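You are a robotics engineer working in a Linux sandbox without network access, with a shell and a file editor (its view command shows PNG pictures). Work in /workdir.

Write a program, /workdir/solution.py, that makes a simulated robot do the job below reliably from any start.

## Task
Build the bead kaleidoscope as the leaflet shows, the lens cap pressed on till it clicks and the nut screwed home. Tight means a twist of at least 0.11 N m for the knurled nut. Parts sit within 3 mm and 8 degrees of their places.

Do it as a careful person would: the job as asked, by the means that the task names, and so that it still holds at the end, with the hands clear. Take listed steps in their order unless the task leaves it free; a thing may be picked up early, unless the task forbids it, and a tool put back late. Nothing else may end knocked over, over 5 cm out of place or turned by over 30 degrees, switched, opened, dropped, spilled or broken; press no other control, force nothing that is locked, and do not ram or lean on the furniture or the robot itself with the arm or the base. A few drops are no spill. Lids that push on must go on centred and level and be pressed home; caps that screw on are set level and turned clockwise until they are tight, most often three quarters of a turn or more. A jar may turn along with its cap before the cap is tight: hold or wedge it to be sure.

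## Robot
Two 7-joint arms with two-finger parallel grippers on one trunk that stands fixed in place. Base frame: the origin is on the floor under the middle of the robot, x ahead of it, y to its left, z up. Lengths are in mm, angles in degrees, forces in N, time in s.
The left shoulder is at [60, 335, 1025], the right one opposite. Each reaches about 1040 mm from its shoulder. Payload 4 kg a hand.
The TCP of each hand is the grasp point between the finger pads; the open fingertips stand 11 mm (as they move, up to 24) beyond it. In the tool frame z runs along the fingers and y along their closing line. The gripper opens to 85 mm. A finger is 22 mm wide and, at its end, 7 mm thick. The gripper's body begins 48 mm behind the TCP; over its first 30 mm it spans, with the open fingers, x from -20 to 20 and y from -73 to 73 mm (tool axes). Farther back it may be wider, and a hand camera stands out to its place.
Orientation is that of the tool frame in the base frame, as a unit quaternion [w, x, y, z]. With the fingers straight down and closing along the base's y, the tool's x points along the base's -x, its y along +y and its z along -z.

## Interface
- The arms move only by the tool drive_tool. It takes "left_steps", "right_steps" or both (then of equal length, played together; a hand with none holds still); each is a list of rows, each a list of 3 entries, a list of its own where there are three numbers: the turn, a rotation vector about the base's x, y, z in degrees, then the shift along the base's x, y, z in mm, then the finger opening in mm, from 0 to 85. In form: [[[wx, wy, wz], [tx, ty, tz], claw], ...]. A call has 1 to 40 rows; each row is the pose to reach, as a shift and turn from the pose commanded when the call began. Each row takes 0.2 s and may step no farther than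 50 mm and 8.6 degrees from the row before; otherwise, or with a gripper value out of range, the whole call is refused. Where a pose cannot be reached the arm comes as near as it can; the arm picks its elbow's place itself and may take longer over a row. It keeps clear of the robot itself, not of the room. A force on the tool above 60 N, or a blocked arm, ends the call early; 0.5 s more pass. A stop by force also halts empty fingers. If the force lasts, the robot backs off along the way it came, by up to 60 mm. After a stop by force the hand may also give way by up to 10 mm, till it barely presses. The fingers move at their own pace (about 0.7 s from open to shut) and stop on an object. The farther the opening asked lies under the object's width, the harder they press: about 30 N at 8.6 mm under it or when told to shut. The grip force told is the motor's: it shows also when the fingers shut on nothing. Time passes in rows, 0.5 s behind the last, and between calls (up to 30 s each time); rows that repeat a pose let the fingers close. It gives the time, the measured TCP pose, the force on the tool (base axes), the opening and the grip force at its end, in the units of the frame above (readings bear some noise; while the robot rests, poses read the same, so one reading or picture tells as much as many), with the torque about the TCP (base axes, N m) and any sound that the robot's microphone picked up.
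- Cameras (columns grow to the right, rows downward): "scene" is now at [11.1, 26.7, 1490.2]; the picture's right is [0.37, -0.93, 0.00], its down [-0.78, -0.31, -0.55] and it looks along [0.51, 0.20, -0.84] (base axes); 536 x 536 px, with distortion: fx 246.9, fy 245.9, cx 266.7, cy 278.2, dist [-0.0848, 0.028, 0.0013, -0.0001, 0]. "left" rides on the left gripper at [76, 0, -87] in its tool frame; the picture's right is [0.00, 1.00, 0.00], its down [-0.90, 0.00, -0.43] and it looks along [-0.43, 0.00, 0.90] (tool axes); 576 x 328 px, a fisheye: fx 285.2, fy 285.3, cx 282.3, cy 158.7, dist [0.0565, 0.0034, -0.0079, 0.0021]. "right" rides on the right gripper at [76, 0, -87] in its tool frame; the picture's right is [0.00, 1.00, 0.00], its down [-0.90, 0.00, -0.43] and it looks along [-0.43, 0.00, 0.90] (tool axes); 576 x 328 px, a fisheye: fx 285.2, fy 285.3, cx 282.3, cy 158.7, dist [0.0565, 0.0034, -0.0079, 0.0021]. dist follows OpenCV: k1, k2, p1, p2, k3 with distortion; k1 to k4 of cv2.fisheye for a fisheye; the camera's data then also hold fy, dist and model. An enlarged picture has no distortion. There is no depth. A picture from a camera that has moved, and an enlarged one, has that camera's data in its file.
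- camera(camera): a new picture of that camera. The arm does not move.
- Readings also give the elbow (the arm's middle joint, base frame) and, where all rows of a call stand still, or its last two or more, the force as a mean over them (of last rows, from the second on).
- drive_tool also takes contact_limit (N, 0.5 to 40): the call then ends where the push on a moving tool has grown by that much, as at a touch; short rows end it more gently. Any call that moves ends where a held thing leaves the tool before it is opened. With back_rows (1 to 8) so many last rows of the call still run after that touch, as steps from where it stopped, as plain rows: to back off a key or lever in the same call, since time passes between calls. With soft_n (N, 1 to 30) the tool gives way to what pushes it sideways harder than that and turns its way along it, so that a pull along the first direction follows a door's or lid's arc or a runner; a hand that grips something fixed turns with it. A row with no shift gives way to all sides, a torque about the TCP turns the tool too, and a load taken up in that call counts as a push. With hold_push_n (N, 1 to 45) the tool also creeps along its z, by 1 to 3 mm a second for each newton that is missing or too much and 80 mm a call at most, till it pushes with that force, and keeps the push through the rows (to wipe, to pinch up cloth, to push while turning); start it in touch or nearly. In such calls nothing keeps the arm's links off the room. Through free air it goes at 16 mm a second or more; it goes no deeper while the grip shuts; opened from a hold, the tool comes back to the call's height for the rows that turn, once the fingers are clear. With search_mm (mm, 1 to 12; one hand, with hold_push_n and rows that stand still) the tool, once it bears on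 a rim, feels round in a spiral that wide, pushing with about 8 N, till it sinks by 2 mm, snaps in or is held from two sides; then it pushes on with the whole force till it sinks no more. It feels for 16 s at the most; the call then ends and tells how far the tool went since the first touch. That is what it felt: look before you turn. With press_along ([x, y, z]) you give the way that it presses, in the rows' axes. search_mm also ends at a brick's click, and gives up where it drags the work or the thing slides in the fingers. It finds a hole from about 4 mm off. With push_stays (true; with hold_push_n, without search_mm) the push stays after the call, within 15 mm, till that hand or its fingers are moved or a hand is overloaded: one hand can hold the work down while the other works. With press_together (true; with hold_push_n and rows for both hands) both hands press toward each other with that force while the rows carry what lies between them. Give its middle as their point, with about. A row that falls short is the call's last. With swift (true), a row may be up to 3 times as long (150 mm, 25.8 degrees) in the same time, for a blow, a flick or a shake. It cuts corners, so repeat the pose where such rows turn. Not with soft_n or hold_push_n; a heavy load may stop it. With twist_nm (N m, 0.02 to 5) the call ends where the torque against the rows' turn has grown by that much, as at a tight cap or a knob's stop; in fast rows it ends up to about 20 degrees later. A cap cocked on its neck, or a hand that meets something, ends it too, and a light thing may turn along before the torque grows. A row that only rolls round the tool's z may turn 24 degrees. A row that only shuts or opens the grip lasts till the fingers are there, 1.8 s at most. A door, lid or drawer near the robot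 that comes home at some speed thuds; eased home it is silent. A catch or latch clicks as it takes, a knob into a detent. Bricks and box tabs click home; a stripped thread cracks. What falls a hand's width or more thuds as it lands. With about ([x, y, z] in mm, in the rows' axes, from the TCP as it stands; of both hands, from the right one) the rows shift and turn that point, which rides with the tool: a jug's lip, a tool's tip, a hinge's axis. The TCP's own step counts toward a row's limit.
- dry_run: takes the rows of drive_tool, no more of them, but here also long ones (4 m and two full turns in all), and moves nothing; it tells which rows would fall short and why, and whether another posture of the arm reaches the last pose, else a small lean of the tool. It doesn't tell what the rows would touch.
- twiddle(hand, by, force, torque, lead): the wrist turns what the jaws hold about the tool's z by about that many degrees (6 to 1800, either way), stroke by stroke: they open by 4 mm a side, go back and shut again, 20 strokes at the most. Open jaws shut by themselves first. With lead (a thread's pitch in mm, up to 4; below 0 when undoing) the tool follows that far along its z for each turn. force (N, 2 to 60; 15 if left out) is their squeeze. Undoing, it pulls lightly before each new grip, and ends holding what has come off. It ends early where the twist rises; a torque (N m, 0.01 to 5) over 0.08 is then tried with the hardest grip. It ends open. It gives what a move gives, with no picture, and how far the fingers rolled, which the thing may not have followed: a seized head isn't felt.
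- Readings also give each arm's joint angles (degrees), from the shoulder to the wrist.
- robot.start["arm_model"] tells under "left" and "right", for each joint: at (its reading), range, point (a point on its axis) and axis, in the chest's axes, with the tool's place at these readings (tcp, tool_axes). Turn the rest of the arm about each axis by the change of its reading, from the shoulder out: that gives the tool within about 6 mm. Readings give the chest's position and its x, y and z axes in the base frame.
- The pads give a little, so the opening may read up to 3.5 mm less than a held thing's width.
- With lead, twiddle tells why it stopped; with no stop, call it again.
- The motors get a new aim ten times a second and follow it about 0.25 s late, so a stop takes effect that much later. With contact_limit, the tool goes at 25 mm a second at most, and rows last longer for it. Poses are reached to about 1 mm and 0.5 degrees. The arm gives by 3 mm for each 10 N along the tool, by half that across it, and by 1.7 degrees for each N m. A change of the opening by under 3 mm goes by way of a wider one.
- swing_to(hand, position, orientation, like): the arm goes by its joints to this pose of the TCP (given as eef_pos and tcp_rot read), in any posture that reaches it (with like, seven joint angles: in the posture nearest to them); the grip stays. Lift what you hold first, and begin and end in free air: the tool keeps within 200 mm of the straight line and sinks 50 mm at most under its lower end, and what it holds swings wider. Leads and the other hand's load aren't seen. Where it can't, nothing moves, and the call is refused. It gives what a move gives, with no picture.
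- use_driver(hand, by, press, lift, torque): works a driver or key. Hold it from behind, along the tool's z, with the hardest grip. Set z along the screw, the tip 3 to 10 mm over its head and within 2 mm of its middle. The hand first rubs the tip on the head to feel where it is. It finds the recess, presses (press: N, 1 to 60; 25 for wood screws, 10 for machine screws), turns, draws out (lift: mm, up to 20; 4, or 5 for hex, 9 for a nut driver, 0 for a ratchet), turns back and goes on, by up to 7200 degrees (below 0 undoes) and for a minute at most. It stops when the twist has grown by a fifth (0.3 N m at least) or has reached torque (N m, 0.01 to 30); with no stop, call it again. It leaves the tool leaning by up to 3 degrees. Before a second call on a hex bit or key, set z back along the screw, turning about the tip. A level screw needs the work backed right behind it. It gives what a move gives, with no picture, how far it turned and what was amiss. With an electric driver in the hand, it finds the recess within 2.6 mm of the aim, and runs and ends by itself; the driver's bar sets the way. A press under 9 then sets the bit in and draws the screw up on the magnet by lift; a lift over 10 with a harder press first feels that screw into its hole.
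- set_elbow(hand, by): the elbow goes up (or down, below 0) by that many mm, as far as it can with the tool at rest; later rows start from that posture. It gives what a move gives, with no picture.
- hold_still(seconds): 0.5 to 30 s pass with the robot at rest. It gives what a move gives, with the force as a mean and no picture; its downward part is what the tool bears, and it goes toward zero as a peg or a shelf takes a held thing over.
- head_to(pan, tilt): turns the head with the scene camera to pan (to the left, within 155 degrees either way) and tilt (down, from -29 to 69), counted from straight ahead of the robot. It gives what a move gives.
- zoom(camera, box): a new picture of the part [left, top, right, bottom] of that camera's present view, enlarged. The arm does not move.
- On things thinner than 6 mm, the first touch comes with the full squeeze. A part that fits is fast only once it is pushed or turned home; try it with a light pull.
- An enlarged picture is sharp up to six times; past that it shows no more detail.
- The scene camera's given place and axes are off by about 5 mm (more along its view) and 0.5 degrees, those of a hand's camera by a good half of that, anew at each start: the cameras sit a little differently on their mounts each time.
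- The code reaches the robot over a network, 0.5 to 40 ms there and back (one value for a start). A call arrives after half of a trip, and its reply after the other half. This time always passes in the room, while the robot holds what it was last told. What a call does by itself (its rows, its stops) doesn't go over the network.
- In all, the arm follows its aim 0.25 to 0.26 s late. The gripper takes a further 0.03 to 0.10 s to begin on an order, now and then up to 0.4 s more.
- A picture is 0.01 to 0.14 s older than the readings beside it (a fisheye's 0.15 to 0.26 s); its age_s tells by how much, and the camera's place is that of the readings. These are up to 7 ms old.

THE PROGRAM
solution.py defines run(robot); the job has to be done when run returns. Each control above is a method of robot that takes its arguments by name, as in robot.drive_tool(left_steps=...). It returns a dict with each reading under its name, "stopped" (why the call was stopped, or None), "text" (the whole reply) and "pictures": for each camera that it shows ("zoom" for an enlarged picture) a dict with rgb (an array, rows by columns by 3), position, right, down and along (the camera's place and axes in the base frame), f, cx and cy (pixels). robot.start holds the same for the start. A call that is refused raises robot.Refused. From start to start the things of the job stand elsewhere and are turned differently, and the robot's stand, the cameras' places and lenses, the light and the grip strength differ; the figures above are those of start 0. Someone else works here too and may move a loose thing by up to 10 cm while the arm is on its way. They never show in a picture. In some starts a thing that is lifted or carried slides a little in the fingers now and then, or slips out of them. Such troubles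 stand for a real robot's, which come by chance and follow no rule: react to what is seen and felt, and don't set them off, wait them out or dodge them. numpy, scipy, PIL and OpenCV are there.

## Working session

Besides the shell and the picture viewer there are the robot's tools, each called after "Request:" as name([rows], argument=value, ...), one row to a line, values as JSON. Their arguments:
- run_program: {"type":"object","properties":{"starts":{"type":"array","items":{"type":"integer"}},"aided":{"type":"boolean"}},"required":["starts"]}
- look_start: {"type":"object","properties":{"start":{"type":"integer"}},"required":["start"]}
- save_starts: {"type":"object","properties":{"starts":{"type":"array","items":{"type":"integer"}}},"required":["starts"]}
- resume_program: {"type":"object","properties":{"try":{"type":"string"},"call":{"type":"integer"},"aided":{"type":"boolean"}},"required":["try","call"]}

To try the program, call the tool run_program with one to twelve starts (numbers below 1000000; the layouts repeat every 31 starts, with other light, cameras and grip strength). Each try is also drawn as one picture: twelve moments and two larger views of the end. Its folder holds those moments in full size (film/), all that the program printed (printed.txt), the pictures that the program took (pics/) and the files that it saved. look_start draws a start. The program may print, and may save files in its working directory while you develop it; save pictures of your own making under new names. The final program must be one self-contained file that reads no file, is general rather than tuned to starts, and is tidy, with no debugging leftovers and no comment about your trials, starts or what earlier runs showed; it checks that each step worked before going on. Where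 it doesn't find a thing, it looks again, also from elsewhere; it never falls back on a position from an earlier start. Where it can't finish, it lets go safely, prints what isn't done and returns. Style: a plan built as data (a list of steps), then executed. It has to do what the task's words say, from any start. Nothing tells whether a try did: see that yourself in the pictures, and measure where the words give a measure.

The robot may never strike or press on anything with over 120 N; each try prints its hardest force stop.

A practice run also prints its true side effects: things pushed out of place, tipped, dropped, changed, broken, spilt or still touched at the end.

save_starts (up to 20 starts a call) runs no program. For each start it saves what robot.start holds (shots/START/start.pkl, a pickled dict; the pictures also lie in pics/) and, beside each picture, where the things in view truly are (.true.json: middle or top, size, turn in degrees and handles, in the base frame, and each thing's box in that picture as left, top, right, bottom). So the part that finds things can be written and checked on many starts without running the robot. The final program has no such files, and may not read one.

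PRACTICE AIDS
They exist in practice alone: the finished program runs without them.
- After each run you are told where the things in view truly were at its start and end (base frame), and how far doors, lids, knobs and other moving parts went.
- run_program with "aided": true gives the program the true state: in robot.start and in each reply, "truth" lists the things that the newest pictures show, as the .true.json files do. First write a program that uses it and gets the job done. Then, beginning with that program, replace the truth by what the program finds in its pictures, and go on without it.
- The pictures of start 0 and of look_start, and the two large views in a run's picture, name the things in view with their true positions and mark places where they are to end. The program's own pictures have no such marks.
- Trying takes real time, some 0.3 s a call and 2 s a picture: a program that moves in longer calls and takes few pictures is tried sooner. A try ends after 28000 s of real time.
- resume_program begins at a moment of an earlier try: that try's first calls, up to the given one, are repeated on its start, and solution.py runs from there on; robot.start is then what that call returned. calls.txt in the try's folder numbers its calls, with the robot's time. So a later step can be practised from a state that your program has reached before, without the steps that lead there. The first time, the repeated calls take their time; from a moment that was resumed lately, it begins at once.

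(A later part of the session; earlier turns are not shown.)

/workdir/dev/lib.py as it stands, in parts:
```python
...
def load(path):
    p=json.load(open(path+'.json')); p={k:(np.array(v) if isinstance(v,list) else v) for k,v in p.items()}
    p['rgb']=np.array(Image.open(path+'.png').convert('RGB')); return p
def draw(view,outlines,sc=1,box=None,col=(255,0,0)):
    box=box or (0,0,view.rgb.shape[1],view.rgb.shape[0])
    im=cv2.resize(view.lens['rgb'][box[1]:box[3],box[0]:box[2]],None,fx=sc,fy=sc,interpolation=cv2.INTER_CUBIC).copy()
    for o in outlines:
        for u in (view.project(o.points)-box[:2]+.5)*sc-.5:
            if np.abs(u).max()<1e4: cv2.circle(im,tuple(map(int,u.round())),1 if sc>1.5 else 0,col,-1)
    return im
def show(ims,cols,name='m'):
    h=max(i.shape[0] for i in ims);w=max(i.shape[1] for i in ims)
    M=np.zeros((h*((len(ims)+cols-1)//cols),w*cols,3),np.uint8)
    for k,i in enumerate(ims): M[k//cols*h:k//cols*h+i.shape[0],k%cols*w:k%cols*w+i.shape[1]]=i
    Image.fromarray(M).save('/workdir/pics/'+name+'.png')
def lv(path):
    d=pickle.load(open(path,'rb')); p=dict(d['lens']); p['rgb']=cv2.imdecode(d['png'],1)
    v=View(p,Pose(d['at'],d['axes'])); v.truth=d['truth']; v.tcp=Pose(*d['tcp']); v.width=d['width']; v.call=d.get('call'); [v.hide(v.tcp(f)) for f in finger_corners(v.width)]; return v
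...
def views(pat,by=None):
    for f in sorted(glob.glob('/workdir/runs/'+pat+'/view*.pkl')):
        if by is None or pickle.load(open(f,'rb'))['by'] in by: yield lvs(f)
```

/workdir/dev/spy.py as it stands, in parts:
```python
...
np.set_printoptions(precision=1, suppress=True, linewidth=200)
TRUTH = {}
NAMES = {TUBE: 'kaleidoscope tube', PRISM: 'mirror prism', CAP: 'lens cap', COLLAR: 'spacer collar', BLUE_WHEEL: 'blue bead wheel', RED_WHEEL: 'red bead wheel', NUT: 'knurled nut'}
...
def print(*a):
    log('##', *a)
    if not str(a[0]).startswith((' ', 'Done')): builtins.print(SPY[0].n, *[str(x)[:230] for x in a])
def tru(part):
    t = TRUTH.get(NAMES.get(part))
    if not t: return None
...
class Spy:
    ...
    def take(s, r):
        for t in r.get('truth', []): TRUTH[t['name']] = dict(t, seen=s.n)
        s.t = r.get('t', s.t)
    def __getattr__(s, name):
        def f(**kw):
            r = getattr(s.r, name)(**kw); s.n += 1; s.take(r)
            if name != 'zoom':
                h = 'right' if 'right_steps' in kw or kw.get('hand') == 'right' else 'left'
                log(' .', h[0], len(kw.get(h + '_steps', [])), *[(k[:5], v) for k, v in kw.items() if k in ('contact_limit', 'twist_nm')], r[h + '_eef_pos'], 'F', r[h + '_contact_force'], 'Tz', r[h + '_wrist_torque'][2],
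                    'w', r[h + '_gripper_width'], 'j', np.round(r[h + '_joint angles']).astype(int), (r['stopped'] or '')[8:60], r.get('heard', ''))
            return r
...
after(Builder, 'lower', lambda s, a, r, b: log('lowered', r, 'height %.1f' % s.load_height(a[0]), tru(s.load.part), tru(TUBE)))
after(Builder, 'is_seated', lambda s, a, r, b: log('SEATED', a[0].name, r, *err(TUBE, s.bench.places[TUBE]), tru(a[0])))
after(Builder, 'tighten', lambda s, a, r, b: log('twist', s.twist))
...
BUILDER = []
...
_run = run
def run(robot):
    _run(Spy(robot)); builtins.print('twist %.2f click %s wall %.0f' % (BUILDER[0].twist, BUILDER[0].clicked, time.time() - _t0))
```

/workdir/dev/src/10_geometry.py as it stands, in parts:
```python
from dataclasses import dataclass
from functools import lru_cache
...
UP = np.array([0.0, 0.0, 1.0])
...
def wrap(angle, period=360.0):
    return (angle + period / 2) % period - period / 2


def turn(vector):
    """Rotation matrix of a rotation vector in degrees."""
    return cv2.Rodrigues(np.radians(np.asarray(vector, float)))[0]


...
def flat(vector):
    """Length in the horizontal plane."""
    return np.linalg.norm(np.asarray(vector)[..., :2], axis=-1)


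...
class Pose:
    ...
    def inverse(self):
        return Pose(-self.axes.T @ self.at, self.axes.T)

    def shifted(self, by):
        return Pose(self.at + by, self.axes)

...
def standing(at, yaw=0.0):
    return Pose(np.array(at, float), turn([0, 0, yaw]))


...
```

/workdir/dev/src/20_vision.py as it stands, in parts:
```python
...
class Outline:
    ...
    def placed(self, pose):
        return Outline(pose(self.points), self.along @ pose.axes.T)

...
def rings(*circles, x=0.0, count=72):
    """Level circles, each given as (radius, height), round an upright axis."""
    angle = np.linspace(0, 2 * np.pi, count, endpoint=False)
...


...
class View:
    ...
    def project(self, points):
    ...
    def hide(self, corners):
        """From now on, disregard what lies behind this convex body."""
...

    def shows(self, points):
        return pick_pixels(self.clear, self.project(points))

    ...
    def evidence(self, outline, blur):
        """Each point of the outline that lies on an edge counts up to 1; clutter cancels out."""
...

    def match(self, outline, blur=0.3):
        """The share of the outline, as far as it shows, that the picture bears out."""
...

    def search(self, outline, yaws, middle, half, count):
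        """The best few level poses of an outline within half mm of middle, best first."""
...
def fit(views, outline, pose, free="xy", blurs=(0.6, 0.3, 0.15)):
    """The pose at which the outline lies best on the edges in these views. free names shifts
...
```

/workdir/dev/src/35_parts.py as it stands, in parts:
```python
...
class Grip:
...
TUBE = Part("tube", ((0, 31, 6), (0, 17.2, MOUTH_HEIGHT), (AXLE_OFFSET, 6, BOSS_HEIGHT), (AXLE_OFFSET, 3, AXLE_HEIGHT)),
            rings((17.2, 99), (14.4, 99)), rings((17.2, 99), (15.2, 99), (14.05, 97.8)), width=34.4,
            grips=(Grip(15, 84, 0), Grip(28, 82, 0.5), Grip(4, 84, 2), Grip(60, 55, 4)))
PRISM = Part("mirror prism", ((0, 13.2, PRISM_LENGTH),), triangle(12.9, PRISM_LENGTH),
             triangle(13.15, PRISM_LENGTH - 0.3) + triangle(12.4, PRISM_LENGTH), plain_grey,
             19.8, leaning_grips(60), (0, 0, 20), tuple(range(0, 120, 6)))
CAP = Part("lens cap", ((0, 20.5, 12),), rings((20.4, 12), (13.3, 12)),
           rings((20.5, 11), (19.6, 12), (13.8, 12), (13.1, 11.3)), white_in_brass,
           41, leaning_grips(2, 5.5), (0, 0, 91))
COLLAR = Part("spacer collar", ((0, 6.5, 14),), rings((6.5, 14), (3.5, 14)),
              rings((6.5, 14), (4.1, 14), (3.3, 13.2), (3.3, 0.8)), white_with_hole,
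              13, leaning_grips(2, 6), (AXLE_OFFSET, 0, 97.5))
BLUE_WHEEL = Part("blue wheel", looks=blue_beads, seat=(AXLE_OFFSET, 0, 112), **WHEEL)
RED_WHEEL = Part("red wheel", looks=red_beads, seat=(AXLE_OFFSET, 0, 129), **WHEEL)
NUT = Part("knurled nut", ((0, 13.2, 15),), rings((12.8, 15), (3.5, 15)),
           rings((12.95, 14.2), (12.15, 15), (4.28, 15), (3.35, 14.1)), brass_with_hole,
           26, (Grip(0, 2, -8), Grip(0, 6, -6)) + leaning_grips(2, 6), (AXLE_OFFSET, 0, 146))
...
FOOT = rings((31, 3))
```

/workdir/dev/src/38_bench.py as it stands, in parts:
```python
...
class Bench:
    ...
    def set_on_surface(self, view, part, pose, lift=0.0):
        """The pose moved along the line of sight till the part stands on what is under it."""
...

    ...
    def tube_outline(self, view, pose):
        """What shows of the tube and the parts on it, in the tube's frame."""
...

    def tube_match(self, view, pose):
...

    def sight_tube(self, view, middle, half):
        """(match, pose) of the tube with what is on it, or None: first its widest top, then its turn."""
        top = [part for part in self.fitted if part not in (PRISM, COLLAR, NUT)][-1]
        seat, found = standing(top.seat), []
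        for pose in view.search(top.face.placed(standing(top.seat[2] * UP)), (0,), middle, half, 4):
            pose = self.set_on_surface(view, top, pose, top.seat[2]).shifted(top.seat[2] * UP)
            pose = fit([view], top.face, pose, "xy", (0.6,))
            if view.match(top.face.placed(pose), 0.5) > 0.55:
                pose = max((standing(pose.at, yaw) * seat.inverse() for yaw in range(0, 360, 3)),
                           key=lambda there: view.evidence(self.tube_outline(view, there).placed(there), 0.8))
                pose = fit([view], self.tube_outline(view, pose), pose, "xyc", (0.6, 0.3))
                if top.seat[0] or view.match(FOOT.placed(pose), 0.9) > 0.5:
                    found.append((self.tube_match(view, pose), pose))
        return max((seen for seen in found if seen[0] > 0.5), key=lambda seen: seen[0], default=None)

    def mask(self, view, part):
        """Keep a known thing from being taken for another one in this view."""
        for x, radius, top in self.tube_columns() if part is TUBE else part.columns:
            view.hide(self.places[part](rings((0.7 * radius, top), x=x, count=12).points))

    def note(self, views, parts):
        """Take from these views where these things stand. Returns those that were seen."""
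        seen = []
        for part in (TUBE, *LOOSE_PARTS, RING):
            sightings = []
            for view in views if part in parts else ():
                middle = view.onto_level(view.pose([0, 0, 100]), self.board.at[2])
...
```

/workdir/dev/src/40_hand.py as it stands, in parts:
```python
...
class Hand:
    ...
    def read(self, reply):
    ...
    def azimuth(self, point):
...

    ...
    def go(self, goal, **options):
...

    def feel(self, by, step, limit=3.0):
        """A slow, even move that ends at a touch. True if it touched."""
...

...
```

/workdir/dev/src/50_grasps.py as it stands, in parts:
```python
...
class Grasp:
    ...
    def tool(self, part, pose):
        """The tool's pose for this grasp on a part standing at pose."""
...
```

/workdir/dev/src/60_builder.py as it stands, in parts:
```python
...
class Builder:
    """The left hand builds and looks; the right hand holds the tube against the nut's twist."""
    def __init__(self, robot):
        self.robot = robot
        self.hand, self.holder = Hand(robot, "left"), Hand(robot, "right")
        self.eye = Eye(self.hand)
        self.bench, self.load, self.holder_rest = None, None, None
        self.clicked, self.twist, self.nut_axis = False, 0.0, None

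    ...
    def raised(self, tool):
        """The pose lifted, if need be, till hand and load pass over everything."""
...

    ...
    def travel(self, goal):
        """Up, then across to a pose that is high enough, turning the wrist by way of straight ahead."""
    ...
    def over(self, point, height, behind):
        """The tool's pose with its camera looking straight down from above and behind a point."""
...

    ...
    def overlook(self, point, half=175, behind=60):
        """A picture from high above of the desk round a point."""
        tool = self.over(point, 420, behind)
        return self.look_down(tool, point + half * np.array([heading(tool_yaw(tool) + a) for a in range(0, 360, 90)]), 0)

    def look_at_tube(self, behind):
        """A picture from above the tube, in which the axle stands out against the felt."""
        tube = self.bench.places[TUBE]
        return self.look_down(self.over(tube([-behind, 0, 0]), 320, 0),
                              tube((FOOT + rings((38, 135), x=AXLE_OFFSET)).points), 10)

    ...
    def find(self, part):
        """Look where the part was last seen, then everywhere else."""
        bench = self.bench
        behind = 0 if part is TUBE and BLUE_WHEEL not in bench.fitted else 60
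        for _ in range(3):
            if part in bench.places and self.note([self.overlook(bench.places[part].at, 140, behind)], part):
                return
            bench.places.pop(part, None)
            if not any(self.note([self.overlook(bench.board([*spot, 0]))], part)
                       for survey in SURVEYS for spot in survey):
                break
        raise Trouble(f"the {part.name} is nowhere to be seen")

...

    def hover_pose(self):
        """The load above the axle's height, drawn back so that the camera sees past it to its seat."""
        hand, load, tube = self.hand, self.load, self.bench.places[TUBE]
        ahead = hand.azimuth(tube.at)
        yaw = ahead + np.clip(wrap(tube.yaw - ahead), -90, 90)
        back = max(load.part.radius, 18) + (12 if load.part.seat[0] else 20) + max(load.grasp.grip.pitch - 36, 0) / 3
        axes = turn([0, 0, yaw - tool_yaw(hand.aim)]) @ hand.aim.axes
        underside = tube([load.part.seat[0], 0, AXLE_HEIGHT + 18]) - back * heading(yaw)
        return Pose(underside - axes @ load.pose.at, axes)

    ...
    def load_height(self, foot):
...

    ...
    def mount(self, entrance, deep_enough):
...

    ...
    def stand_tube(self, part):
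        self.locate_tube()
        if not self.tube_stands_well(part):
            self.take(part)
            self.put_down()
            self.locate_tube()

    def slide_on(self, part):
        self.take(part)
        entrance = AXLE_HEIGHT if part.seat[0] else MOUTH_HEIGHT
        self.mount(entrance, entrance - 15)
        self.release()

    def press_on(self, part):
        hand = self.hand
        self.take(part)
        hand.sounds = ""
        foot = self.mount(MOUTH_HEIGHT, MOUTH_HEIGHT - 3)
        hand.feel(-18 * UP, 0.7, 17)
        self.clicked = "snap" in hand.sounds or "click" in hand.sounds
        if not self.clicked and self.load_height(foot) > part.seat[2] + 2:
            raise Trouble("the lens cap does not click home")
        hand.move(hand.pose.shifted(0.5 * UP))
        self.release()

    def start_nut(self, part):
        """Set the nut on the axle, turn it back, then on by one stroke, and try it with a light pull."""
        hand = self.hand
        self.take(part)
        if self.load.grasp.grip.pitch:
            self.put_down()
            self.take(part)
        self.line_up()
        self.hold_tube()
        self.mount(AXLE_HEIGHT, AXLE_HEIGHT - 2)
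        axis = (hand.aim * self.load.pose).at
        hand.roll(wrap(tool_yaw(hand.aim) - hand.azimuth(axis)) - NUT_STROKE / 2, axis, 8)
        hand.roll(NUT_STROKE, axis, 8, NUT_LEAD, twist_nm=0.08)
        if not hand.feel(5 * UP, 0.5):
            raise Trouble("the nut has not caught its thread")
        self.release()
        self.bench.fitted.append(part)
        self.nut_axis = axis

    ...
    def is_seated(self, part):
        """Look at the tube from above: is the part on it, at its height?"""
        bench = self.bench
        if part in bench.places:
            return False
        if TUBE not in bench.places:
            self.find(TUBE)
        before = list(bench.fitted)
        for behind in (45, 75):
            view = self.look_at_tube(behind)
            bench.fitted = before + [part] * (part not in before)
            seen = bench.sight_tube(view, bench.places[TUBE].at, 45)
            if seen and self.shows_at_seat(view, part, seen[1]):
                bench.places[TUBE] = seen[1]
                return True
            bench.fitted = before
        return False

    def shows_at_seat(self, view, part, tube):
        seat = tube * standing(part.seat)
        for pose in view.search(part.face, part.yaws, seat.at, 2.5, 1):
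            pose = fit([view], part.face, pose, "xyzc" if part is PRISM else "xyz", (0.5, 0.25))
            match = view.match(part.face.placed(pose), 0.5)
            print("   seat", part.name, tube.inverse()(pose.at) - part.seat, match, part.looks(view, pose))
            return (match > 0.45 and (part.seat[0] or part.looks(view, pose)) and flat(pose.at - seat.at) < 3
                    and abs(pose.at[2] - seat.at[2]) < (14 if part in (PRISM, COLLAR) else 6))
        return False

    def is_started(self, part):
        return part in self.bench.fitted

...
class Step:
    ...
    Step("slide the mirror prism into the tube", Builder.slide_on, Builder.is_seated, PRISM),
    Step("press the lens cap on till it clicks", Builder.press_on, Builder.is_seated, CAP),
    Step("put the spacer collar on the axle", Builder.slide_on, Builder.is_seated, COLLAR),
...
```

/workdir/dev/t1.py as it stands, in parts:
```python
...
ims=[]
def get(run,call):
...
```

```bash
cd /workdir/dev; cat > ed.py <<'EOF'
class F:
    def __init__(s,p): s.p='/workdir/dev/'+p; s.s=open(s.p).read()
    def sub(s,old,new):
        assert s.s.count(old)==1,(old,s.s.count(old)); s.s=s.s.replace(old,new); s.save()
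    def rep(s,a,b,new):
        i=s.s.index(a); j=s.s.index(b,i) if b else len(s.s); s.s=s.s[:i]+new+s.s[j:]; s.save()
    def save(s): open(s.p,'w').write(s.s)
EOF
python3 - <<'EOF'
from ed import F
g=F('src/10_geometry.py'); g.sub('from dataclasses import dataclass','from copy import copy\nfrom dataclasses import dataclass')
v=F('src/20_vision.py')
v.sub('''    def shows(self''','''    def without(self, corners):
        other = copy(self)
        other.clear = self.clear.copy()
        other.hide(corners)
        return other

    def shows(self''')
b=F('src/38_bench.py')
b.rep('    def sight_tube','    def mask','''    def sight_tube(self, view, middle, half):
        """(match, pose) of the tube with what is on it, or None: first its widest top, then its turn."""
        top = [part for part in self.fitted if part not in (PRISM, COLLAR, NUT)][-1]
        seat, known, found = standing(top.seat), self.places.get(TUBE), []

        def support(there):
            usual = known is not None and flat(there.at - known.at) < 8 and abs(wrap(there.yaw - known.yaw)) < 12
            return around.evidence(self.tube_outline(view, there).placed(there), 1.0) * (1.5 if usual else 1)

        for pose in view.search(top.face.placed(standing(top.seat[2] * UP)), (0,), middle, half, 4):
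            pose = self.set_on_surface(view, top, pose, top.seat[2]).shifted(top.seat[2] * UP)
            pose = fit([view], top.face, pose, "xy", (0.6,))
            if view.match(top.face.placed(pose), 0.5) > 0.55:
                body = rings((top.radius + 2 if top.seat[0] else 23, top.face.points[0, 2]))
                around = view.without(pose((body if top.seat[0] else body + rings((33, 3 - top.seat[2]))).points))
                pose = max((standing(pose.at, yaw) * seat.inverse() for yaw in range(0, 360, 3)), key=support)
                pose = fit([view], self.tube_outline(view, pose), pose, "xyc", (0.6, 0.3))
                if top.seat[0] or view.match(FOOT.placed(pose), 0.9) > 0.5:
                    found.append((self.tube_match(view, pose), pose))
        return max((seen for seen in found if seen[0] > 0.5), key=lambda seen: seen[0], default=None)

    def shows_at_seat(self, view, part, tube):
        return any(view.match(part.face.placed(pose), 0.5) > 0.42 and (part is NUT or part.looks(view, pose))
                   for pose in view.search(part.face, part.yaws, tube(part.seat), 3, 1))

''')
w=F('src/60_builder.py')
w.rep('    def shows_at_seat','    def is_started','''    def has_clicked(self, _):
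        return "snap" in self.hand.sounds or "click" in self.hand.sounds

''')
w.sub('seen and self.shows_at_seat(','seen and bench.shows_at_seat(')
w.sub('self.clicked, self.twist, self.nut_axis = False, 0.0, None','self.twist, self.nut_axis = 0.0, None')
w.rep('    def press_on(','    def start_nut','''    def press_home(self, part):
        """Press on the cap's rim with both fingertips."""
        hand, tube = self.hand, self.bench.places[TUBE]
        above = Grasp(Grip(36, part.height + 10, 0), self.facing(tube), 0).tool(part, tube * standing(part.seat))
        hand.opening = 28.0
        self.travel(self.raised(above))
        hand.go(above, contact_limit=5)
        hand.feel(-25 * UP, 0.7, 22)
        hand.go(above)

''')
w.sub('''        self.take(part)
        entrance =''','''        self.take(part)
        self.hand.sounds = ""
        entrance =''')
w.sub('self.mount(entrance, entrance - 15)','self.mount(entrance, entrance - (3 if part is CAP else 15))')
w.sub('''        ahead = hand.azimuth(tube.at)
        yaw = ahead + np.clip(wrap(tube.yaw - ahead), -90, 90)
        back = max(load.part.radius, 18) + (12 if load.part.seat[0] else 20) + max(load.grasp.grip.pitch - 36, 0) / 3
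''','''        yaw = self.facing(tube)
        back = max(1.8 * load.part.radius, 24 if load.part.seat[0] else 38) + max(load.grasp.grip.pitch - 36, 0) / 3
''')
w.sub('''    def hover_pose(self):''','''    def facing(self, tube):
        """The tool's yaw for work on the tube: toward the axle, as far as the wrist allows."""
        ahead = self.hand.azimuth(tube.at)
        return ahead + np.clip(wrap(tube.yaw - ahead), -90, 90)

    def hover_pose(self):''')
w.sub('''        for _ in range(3):
            touched = hand.feel((load.part.seat[2] - 4 - self.load_height(foot)) * UP, 1.6)''','''        for push in (3, 5, 9):
            touched = hand.feel((load.part.seat[2] - 4 - self.load_height(foot)) * UP, 1.6, push)''')
w.sub('tool = self.over(point, 420, behind)','tool = self.over(point, 420, 170 if self.load else behind)')
w.sub('''    Step("press the lens cap on till it clicks", Builder.press_on, Builder.is_seated, CAP),''','''    Step("set the lens cap on the tube", Builder.slide_on, Builder.is_seated, CAP),
    Step("press the lens cap on till it clicks", Builder.press_home, Builder.has_clicked, CAP, tries=3),''')
s=F('spy.py')
s.sub("builtins.print('twist %.2f click %s wall %.0f' % (BUILDER[0].twist, BUILDER[0].clicked, time.time() - _t0))","pass")
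s.rep("def run(robot):",None,'''class Enough(BaseException): pass
def run(robot):
    try: _run(Spy(robot))
    except Enough: builtins.print('ABORTED')
    builtins.print('twist %.2f wall %.0f' % (BUILDER[0].twist, time.time() - _t0))
''')
s.sub("    if not str(a[0]).startswith((' ', 'Done')): builtins.print(SPY[0].n, *[str(x)[:230] for x in a])","""    if not str(a[0]).startswith((' ', 'Done')):
        builtins.print(SPY[0].n, *[str(x)[:150] for x in a]); SAID.append(a[0])
        if SAID.count(a[0]) >= 3 or 'nowhere' in a[0]: raise Enough""")
s.sub("TRUTH = {}","TRUTH = {}; SAID = []")
s.sub("            r = getattr(s.r, name)(**kw); s.n += 1","            if time.time() - _t0 > 2100: raise Enough\n            r = getattr(s.r, name)(**kw); s.n += 1")
EOF
cat > t5.py <<'EOF'
from lib import *
ORDER=[PRISM,CAP,COLLAR,BLUE_WHEEL,RED_WHEEL,NUT]
seen=set()
for v in views(sys.argv[1],['look_at_tube','is_seated']):
    t=v.tp(TUBE); b=v.bench
    on=[p for p in ORDER if v.tp(p) is not None and v.tp(p).at[2]>755 and flat(v.tp(p).at-t.at)<40]
    if CAP in on and PRISM not in on: on.insert(0,PRISM)
    key=(v.path[:-11],len(on),round(flat(v.pose.at-t.at)/25))
    if key in seen: continue
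    seen.add(key)
    b.places.pop(TUBE); out=[]
    nxt=[p for p in ORDER if p not in on and (not on or ORDER.index(p)>ORDER.index(on[-1]))][:1]
    for parts in (on,on+nxt)[:1+len(nxt)]:
        b.fitted=[TUBE]+parts; s=b.sight_tube(v,t.at,45)
        out.append(s and ('%.2f'%s[0],(s[1].at-t.at)[:2].round(1),round(wrap(s[1].yaw-t.yaw)), parts and b.shows_at_seat(v,parts[-1],s[1])))
    print(v.path[-22:-12],v.call,on and on[-1].name[:6],*out)
EOF
python3 t5.py '01[23]_*' | sed 's/array//g'
```

```text
012_start0 47 mirror ('0.78', ([1.3, 0.4]), 1, True) ('0.68', ([1.3, 0.6]), 0, False)
012_start0 78 spacer ('0.76', ([0.9, 0.3]), 1, True) None
012_start0 98 blue w ('0.73', ([ 0.9, -2.1]), 5, True) None
012_start0 118 red wh ('0.80', ([ 0.8, -0.4]), 1, True) ('0.56', ([ 0.9, -0.4]), 0, False)
012_start0 181 knurle ('0.75', ([ 1.4, -0.2]), 0, True)
012_start1 47 mirror ('0.55', ([-1.8,  0.8]), -5, True) ('0.65', ([-0.3, -0.7]), 1, False)
012_start1 119 lens c ('0.83', ([-0.7, -0.7]), 0, True) ('0.70', ([-0.7, -0.8]), 1, False)
012_start1 141 spacer ('0.73', ([-0.3, -1. ]), 0, True) None
012_start1 171 spacer ('0.75', ([-0.6, -1.2]), 6, True) None
012_start1 347 blue w ('0.72', ([0. , 0.1]), -1, True) None
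012_start2 47 mirror ('0.82', ([-0.1, -0.2]), 0, True) ('0.72', ([-0.3, -0.1]), -1, False)
012_start2 136 lens c ('0.87', ([0.8, 0.1]), 0, True) ('0.72', ([0.8, 0.1]), 1, False)
012_start2 157 spacer ('0.82', ([ 0.2, -0. ]), 0, True) None
012_start2 205 blue w ('0.83', ([-0.4,  0.5]), -1, True) None
012_start2 237 red wh ('0.71', ([ 0.8, -6.5]), 14, True) ('0.54', ([ 0.7, -7.2]), 15, True)
012_start2 324 knurle ('0.86', ([-0.8,  0.1]), -1, True)
012_start5 47 mirror ('0.81', ([ 0.7, -0. ]), 1, True) ('0.73', ([ 0.8, -0.2]), 2, False)
012_start5 85 mirror ('0.62', ([1. , 0.3]), 94, True) ('0.55', ([ 0.5, -0.1]), 92, False)
013_start0 14 [] ('0.81', ([ 0.5, -0.4]), 1, []) ('0.81', ([ 0.5, -0.4]), 1, False)
013_start0 48 mirror ('0.79', ([1.4, 0.3]), 0, True) ('0.66', ([0.5, 0.2]), 0, False)
013_start0 70 lens c ('0.83', ([0.9, 0.1]), 0, True) ('0.60', ([0.9, 0.1]), -12, False)
013_start0 89 spacer ('0.79', ([0.6, 0.4]), 1, True) None
013_start0 91 spacer ('0.82', ([ 0.9, -0.2]), 1, True) None
013_start1 14 [] ('0.81', ([-0.4, -1.2]), 1, []) ('0.81', ([-0.4, -1.2]), 1, False)
013_start1 48 mirror ('0.80', ([-0.3, -0.9]), 0, True) ('0.62', ([-1.1, -1.1]), 0, False)
013_start1 95 lens c ('0.83', ([ 0.4, -0.5]), 0, True) ('0.60', ([ 0.4, -0.5]), 0, False)
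013_start1 110 lens c ('0.85', ([ 0. , -0.6]), 0, True) ('0.63', ([ 0. , -0.6]), 0, False)
013_start5 14 [] ('0.80', ([ 0.7, -0.3]), -1, []) ('0.80', ([ 0.7, -0.3]), -1, False)
013_start5 31 [] ('0.80', ([0.6, 0.1]), 1, []) ('0.80', ([0.6, 0.1]), 1, False)
013_start5 50 mirror ('0.82', ([ 0.5, -0.1]), 0, True) None
013_start5 75 lens c ('0.87', ([ 0.6, -0.9]), 1, True) ('0.63', ([ 0.7, -0.9]), 1, False)
013_start5 95 spacer ('0.78', ([ 0.3, -0.4]), 1, True) None
013_start6 14 [] ('0.77', ([-0. , -0.3]), 1, []) ('0.77', ([-0. , -0.3]), 1, False)
013_start6 48 mirror ('0.77', ([-0.8, -0.3]), 0, True) None
013_start6 106 mirror ('0.62', ([ 0.3, -0.6]), 140, True) None
013_start6 147 lens c None None
013_start6 149 lens c None None
```

```bash
cd /workdir/dev; cat > t6.py <<'EOF'
from lib import *
from t1 import get
v=get('013_start1',114); print(v.truth['spacer collar'])
ims=[]
for v in views('013_start1',['overlook']):
    if v.call>110 and v.call<140:
        t=v.truth['spacer collar']; c=v.project(np.array(t['centre'],float)).astype(int)
        if (c>25).all() and (c<550).all(): ims.append(draw(v,[],sc=5,box=(c[0]-25,c[1]-25,c[0]+25,c[1]+25)))
for f in sorted(glob.glob('data/sv3*/*.pkl')+glob.glob('data/sv3_*.pkl')):
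    v=lv(f); t=v.truth.get('mirror prism')
    if t:
        c=v.project(np.array(t['centre'],float)).astype(int)
        if (c>50).all() and (c<520).all(): ims.append(draw(v,[],sc=250/160,box=(max(c[0]-80,0),max(c[1]-80,0),c[0]+80,c[1]+80))); print(f,t)
show(ims,5)
EOF
ls data | head -20; python3 t6.py
```

```text
sv10
sv11
sv12
sv13
sv14
sv15
sv17
sv19
sv3
sv5
sv6
sv7
sv9
{'name': 'spacer collar', 'centre': [679.0, 343.0, 745.0], 'size': [14.0, 14.0, 14.0], 'yaw': 125.0, 'tilt': 90, 'foot_top_z': [736.0, 754.0], 'seen': 114}Traceback (most recent call last):
  File "/workdir/dev/t6.py", line 10, in <module>
    v=lv(f); t=v.truth.get('mirror prism')
  File "/workdir/dev/lib.py", line 22, in lv
    d=pickle.load(open(path,'rb')); p=dict(d['lens']); p['rgb']=cv2.imdecode(d['png'],1)
                                           ~^^^^^^^^
TypeError: tuple indices must be integers or slices, not str
```

View /workdir/pics/m.png

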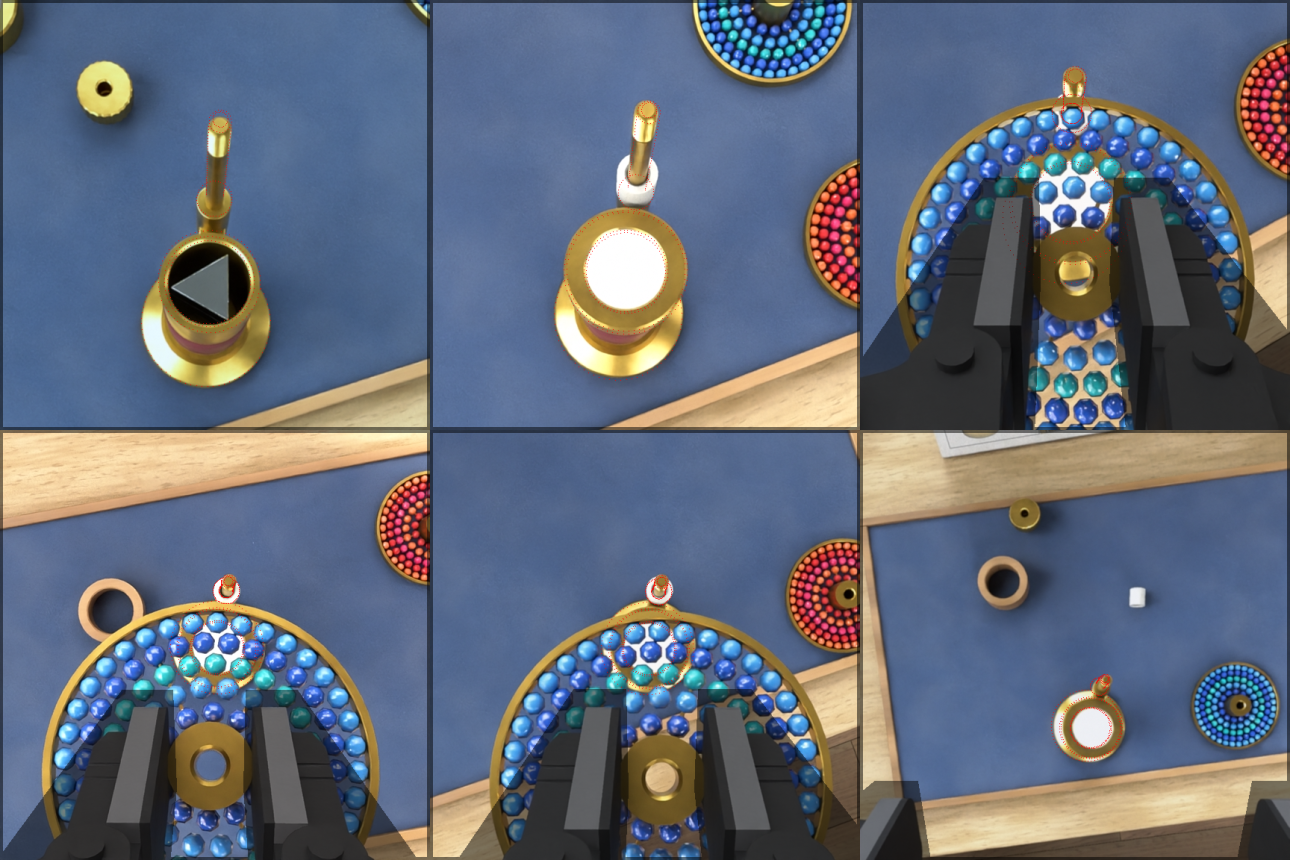

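```bash
cd /workdir/dev; ls; wc -l src/*.py; cat mk.sh; cat src/10_geometry.py src/20_vision.py
```

```text
b1.py
b2.py
base.py
d1.py
d2.py
data
ed.py
fing.py
fing2.py
fit0.py
fit1.py
fit2.py
g.py
geo.py
k.py
lib.py
m1.py
m2.py
mk.sh
mont.py
p1.py
rim.py
s1.py
spy.py
src
t1.py
t2.py
t3.py
t4.py
t5.py
t6.py
tr.sh
util.py
  101 src/10_geometry.py
  225 src/20_vision.py
   31 src/30_board.py
  111 src/35_parts.py
  132 src/38_bench.py
  142 src/40_hand.py
   72 src/50_grasps.py
  527 src/60_builder.py
 1341 total
#!/bin/bash
cd /workdir/dev; if [ "$1" = final ]; then cat src/*.py > ../solution.py; else cat src/*.py spy.py $1 > ../solution.py; fi; python3 -m py_compile ../solution.py; python3 -m pyflakes ../solution.py 2>/dev/null | grep -v redefinition; date
from copy import copy
from dataclasses import dataclass
from functools import lru_cache
from itertools import product

import cv2
import numpy as np
from scipy.optimize import minimize
from scipy.spatial.transform import Rotation

UP = np.array([0.0, 0.0, 1.0])


class Trouble(Exception):
    """A step did not work out; it may be tried again."""


# ---------------------------------------------------------------- geometry

def heading(yaw):
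    return np.array([np.cos(np.radians(yaw)), np.sin(np.radians(yaw)), 0.0])


def bearing(vector):
    return float(np.degrees(np.arctan2(vector[1], vector[0])))


def wrap(angle, period=360.0):
    return (angle + period / 2) % period - period / 2


def turn(vector):
    """Rotation matrix of a rotation vector in degrees."""
    return cv2.Rodrigues(np.radians(np.asarray(vector, float)))[0]


def turn_of(matrix):
    return Rotation.from_matrix(matrix).as_rotvec(degrees=True)


def unit(vector):
    return vector / np.linalg.norm(vector, axis=-1, keepdims=True)


def flat(vector):
    """Length in the horizontal plane."""
    return np.linalg.norm(np.asarray(vector)[..., :2], axis=-1)


def tool_frame(yaw, pitch):
    """Fingers down, leaning toward yaw by pitch, the camera on that side."""
    ahead = heading(yaw)
    c, s = np.cos(np.radians(pitch)), np.sin(np.radians(pitch))
    x, z = c * ahead + s * UP, s * ahead - c * UP
    return np.stack([x, np.cross(z, x), z], axis=1)


@dataclass
class Pose:
    """A place and three axes. A part's place is the middle of its underside."""
    at: np.ndarray
    axes: np.ndarray

    def __call__(self, points):
        return np.asarray(points, float) @ self.axes.T + self.at

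    def __mul__(self, other):
        return Pose(self(other.at), self.axes @ other.axes)

    def inverse(self):
        return Pose(-self.axes.T @ self.at, self.axes.T)

    def shifted(self, by):
        return Pose(self.at + by, self.axes)

    def turned(self, angle, pivot):
        """Turned anticlockwise about the upright axis through pivot."""
        axes = turn([0, 0, angle])
        return Pose(pivot + axes @ (self.at - pivot), axes @ self.axes)

    @property
    def yaw(self):
        return bearing(self.axes[:, 0])

    @property
    def tilt(self):
        return float(np.degrees(np.arccos(np.clip(self.axes[2, 2], -1, 1))))


def standing(at, yaw=0.0):
    return Pose(np.array(at, float), turn([0, 0, yaw]))


def tool_yaw(tool):
    return bearing(tool.axes[:, 1]) + 90


def angle_between(one, other):
    return float(np.linalg.norm(turn_of(one.axes @ other.axes.T)))


# ---------------------------------------------------------------- pictures

FAINT_EDGE = 3.0


class Outline:
    """Points along a thing's visible edges, with each edge's direction."""

    def __init__(self, points, along):
        self.points, self.along = np.asarray(points, float), np.asarray(along, float)

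    def __add__(self, other):
        return Outline(np.vstack([self.points, other.points]), np.vstack([self.along, other.along]))

    def placed(self, pose):
        return Outline(pose(self.points), self.along @ pose.axes.T)

    def where(self, keep):
        return Outline(self.points[keep], self.along[keep])


def rings(*circles, x=0.0, count=72):
    """Level circles, each given as (radius, height), round an upright axis."""
    angle = np.linspace(0, 2 * np.pi, count, endpoint=False)
    out = np.stack([np.cos(angle), np.sin(angle), 0 * angle], axis=1)
    return Outline(np.vstack([r * out + [x, 0, z] for r, z in circles]),
                   np.vstack([np.cross(UP, out)] * len(circles)))


def lines(*segments, count=16):
    share = np.linspace(0.06, 0.94, count)[:, None]
    ends = np.array(segments, float)
    return Outline(np.vstack([a + share * (b - a) for a, b in ends]),
                   np.repeat(unit(ends[:, 1] - ends[:, 0]), count, axis=0))


def polygon(corners, count=16):
    return lines(*zip(corners, np.roll(corners, 1, axis=0)), count=count)


def flanks(camera, x, radius, bottom, top):
    """The two lines that bound an upright cylinder as seen from camera."""
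    aside = radius * heading(bearing(camera - [x, 0, 0]) + 90)
    return lines(*(([x, 0, bottom] + side * aside, [x, 0, top] + side * aside) for side in (1, -1)), count=30)


def edge_tensor(image, blur):
    """Per pixel: the colour gradient as a vector of doubled angle, and its squared size."""
    smooth = cv2.GaussianBlur(image, (0, 0), blur)
    gx = cv2.Sobel(smooth, cv2.CV_32F, 1, 0, scale=blur / 8)
    gy = cv2.Sobel(smooth, cv2.CV_32F, 0, 1, scale=blur / 8)
    over_colours = np.ones((1, 3), np.float32)
    return np.dstack([cv2.transform(term, over_colours)
                      for term in (gx * gx - gy * gy, 2 * gx * gy, gx * gx + gy * gy)])


def pick_pixels(image, pixels):
    """Interpolated values at (column, row) places; zero outside the picture."""
    pixels = np.asarray(pixels, np.float32)
    grid = pixels if pixels.ndim == 3 else pixels[None]
    values = cv2.remap(image, grid, None, cv2.INTER_LINEAR, borderMode=cv2.BORDER_CONSTANT)
    return values if pixels.ndim == 3 else values[0]


def level_grid(pose, half, step):
    """Points of a level rectangle about a pose; rows run along its y, columns along its x."""
    xs, ys = (np.arange(-h, h + step / 2, step) for h in np.broadcast_to(half, 2))
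    x, y = np.meshgrid(xs, ys)
    return pose(np.dstack([x, y, 0 * x]))


def given_pose(picture):
    axes = np.stack([picture["right"], picture["down"], picture["along"]], axis=1)
    return Pose(np.array(picture["position"], float), Rotation.from_matrix(axes).as_matrix())


class View:
    """A picture with the pose of the camera that took it."""

    def __init__(self, picture, pose=None):
        self.lens = picture
        self.rgb = picture["rgb"].astype(np.float32)
        self.pose = pose or given_pose(picture)
        self.tensors = {}
        self.clear = cv2.erode(np.ones(self.rgb.shape[:2], np.float32), np.ones((9, 9)), borderValue=0)

    def project(self, points):
        local = (np.asarray(points, float) - self.pose.at) @ self.pose.axes
        depth = np.maximum(local[..., 2], 1e-3)
        x, y = local[..., 0] / depth, local[..., 1] / depth
        lens, k = self.lens, self.lens.get("dist")
        if lens.get("model") == "fisheye":
            radius = np.hypot(x, y) + 1e-12
            angle = np.arctan(radius)
            scale = angle * np.polyval([k[3], k[2], k[1], k[0], 1], angle ** 2) / radius
            x, y = x * scale, y * scale
        elif k is not None:
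            r2 = x * x + y * y
            scale = np.polyval([k[4], k[1], k[0], 1], r2)
            x, y = (x * scale + 2 * k[2] * x * y + k[3] * (r2 + 2 * x * x),
                    y * scale + k[2] * (r2 + 2 * y * y) + 2 * k[3] * x * y)
        return np.stack([lens["cx"] + lens["f"] * x, lens["cy"] + lens.get("fy", lens["f"]) * y], axis=-1) - 0.5

    def onto_level(self, points, height):
        """Where the lines of sight through these points cross a height."""
        rays = points - self.pose.at
        return self.pose.at + rays * (height - self.pose.at[2]) / rays[..., 2:]

    def pixel_size(self, point):
        return float((point - self.pose.at) @ self.pose.axes[:, 2]) / self.lens["f"]

    def colours(self, points):
        return pick_pixels(self.rgb, self.project(points))

    def hide(self, corners):
        """From now on, disregard what lies behind this convex body."""
        cv2.fillConvexPoly(self.clear, cv2.convexHull(self.project(corners).astype(np.int32)), 0)

    def without(self, corners):
        other = copy(self)
        other.clear = self.clear.copy()
        other.hide(corners)
        return other

    def shows(self, points):
        return pick_pixels(self.clear, self.project(points))

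    def edges_on(self, outline, blur):
        """For each outline point: squared gradient across the outline, and in all. blur is in mm."""
        blur = max(0.8, round(2.5 * blur / self.pixel_size(outline.points.mean(axis=0))) / 2.5)
        if blur not in self.tensors:
            self.tensors[blur] = edge_tensor(self.rgb, blur)
        pixels = self.project(outline.points)
        dx, dy = unit(self.project(outline.points + 0.1 * outline.along) - pixels).T
        c, s, size = pick_pixels(self.tensors[blur], pixels).T
        return np.maximum(size - c * (dx * dx - dy * dy) - s * 2 * dx * dy, 0) / 2, size

    def evidence(self, outline, blur):
        """Each point of the outline that lies on an edge counts up to 1; clutter cancels out."""
        across, size = self.edges_on(outline, blur)
        return float(self.shows(outline.points) @ ((2 * across - size) / (size + FAINT_EDGE ** 2)))

    def match(self, outline, blur=0.3):
        """The share of the outline, as far as it shows, that the picture bears out."""
        return self.evidence(outline, blur) / max(self.shows(outline.points).sum(), len(outline.points) / 2)

    def search(self, outline, yaws, middle, half, count):
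        """The best few level poses of an outline within half mm of middle, best first."""
        level = outline.points[:, 2].mean() * UP
        step = max(0.45, self.pixel_size(middle + level))
        edge = int(flat(outline.points).max() * 1.15 / step) + 2
        grid = level_grid(standing(middle + level), step * (int(half / step) + edge), step)
        c, s, size = cv2.split(edge_tensor(self.colours(grid), 1.2))
        weight = self.shows(grid) / (size + FAINT_EDGE ** 2)
        fields, scores = (c * weight, s * weight), []
        for yaw in yaws:
            placed = outline.placed(standing(middle, yaw))
            spots, onward = (self.onto_level(placed.points + t * placed.along, grid[0, 0, 2]) for t in (0, 0.1))
            columns, rows = np.clip(np.round((spots - middle)[:, :2] / step).astype(int) + edge, 0, 2 * edge).T
            dx, dy = unit(onward - spots)[:, :2].T
            kernels = np.zeros((2, 2 * edge + 1, 2 * edge + 1), np.float32)
            np.add.at(kernels, (0, rows, columns), dy * dy - dx * dx)
            np.add.at(kernels, (1, rows, columns), -2 * dx * dy)
            scores.append(sum(cv2.matchTemplate(*pair, cv2.TM_CCORR) for pair in zip(fields, kernels)))
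        score, which = np.max(scores, axis=0) / len(outline.points), np.argmax(scores, axis=0)
        found = []
        while len(found) < count and score.max() > 0.25:
            row, column = np.unravel_index(score.argmax(), score.shape)
            found.append(standing(grid[row + edge, column + edge] - level, yaws[which[row, column]]))
            cv2.circle(score, (int(column), int(row)), int(8 / step), -1, -1)
        return found


def fit(views, outline, pose, free="xy", blurs=(0.6, 0.3, 0.15)):
    """The pose at which the outline lies best on the edges in these views. free names shifts
    (x, y, z) and turns (a, b about x, y; c about z); blurs are in mm, from coarse to fine."""
    index = ["xyzabc".index(name) for name in free]
    pivot = outline.points.mean(axis=0)
    degrees = np.degrees(1 / np.linalg.norm(outline.points - pivot, axis=1).mean())
    for blur in blurs:
        start, middle = pose, pose(pivot)
        shown = [view.shows(pose(outline.points)) for view in views]
        sight = unit(middle - np.mean([view.pose.at for view in views], axis=0))
        ways = np.stack([[1, 0, 0], [0, 1, 0], 4 * sight], axis=1)

        def posed(values):
            change = np.zeros(6)
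            change[index] = values
            axes = turn(degrees * change[3:]) @ start.axes
            return Pose(middle + ways @ change[:3] - axes @ pivot, axes)

        def misfit(values):
            placed = outline.placed(posed(values))
            return -sum(np.mean(part * view.edges_on(placed, blur)[0] ** 0.25) for view, part in zip(views, shown))

        step = max(blur, views[0].pixel_size(middle))
        pose = posed(minimize(misfit, np.zeros(len(index)), method="Nelder-Mead",
                              options={"initial_simplex": step * np.eye(len(index) + 1, len(index), -1),
                                       "xatol": step / 15, "fatol": 2e-3}).x)
    return pose


def nudge(view, outline, pose, span):
    """The pose shifted level, by up to span mm, to where the outline matches best."""
    shifts = level_grid(standing([0, 0, 0]), span, 0.8).reshape(-1, 3)
    return max((pose.shifted(by) for by in shifts), key=lambda there: view.match(outline.placed(there), 0.5))


# The hand camera as it is built, and the edges of the open finger pads, in the tool frame.
MOUNT = Pose(np.array([76.3, 0.0, -86.4]), turn([0, 0, 90]) @ turn([-25.5, 0, 0]))
PAD_EDGES = [((11, 49.55, -26), (11, 49.55, 7)), ((11, 44.35, -26), (11, 44.35, 7)),
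             ((10.5, 44.5, 8.5), (10.5, 49.5, 8.5)), ((11, 44.5, -26.5), (11, 49.5, -26.5)),
             ((-7, 42.75, 11), (7, 42.75, 11)), ((-11, 42.8, -22), (-11, 42.8, 6))]
PADS = lines(*PAD_EDGES, *(np.array(PAD_EDGES) * [1, -1, 1]))


def measure_mount(picture):
    """Where the camera really sits on the hand, from how it sees the open fingers."""
    view = View(picture, MOUNT)
    steps = np.arange(-6, 6.1, 0.75)
    guesses = [standing(MOUNT.axes @ [x, y, z]) for x in steps for y in steps for z in (-4, 0, 4)]
    pads = max(guesses, key=lambda pose: view.match(PADS.placed(pose), 0.55))
    return fit([view], PADS, pads, "xyz", (0.6, 0.3)).inverse() * MOUNT
```

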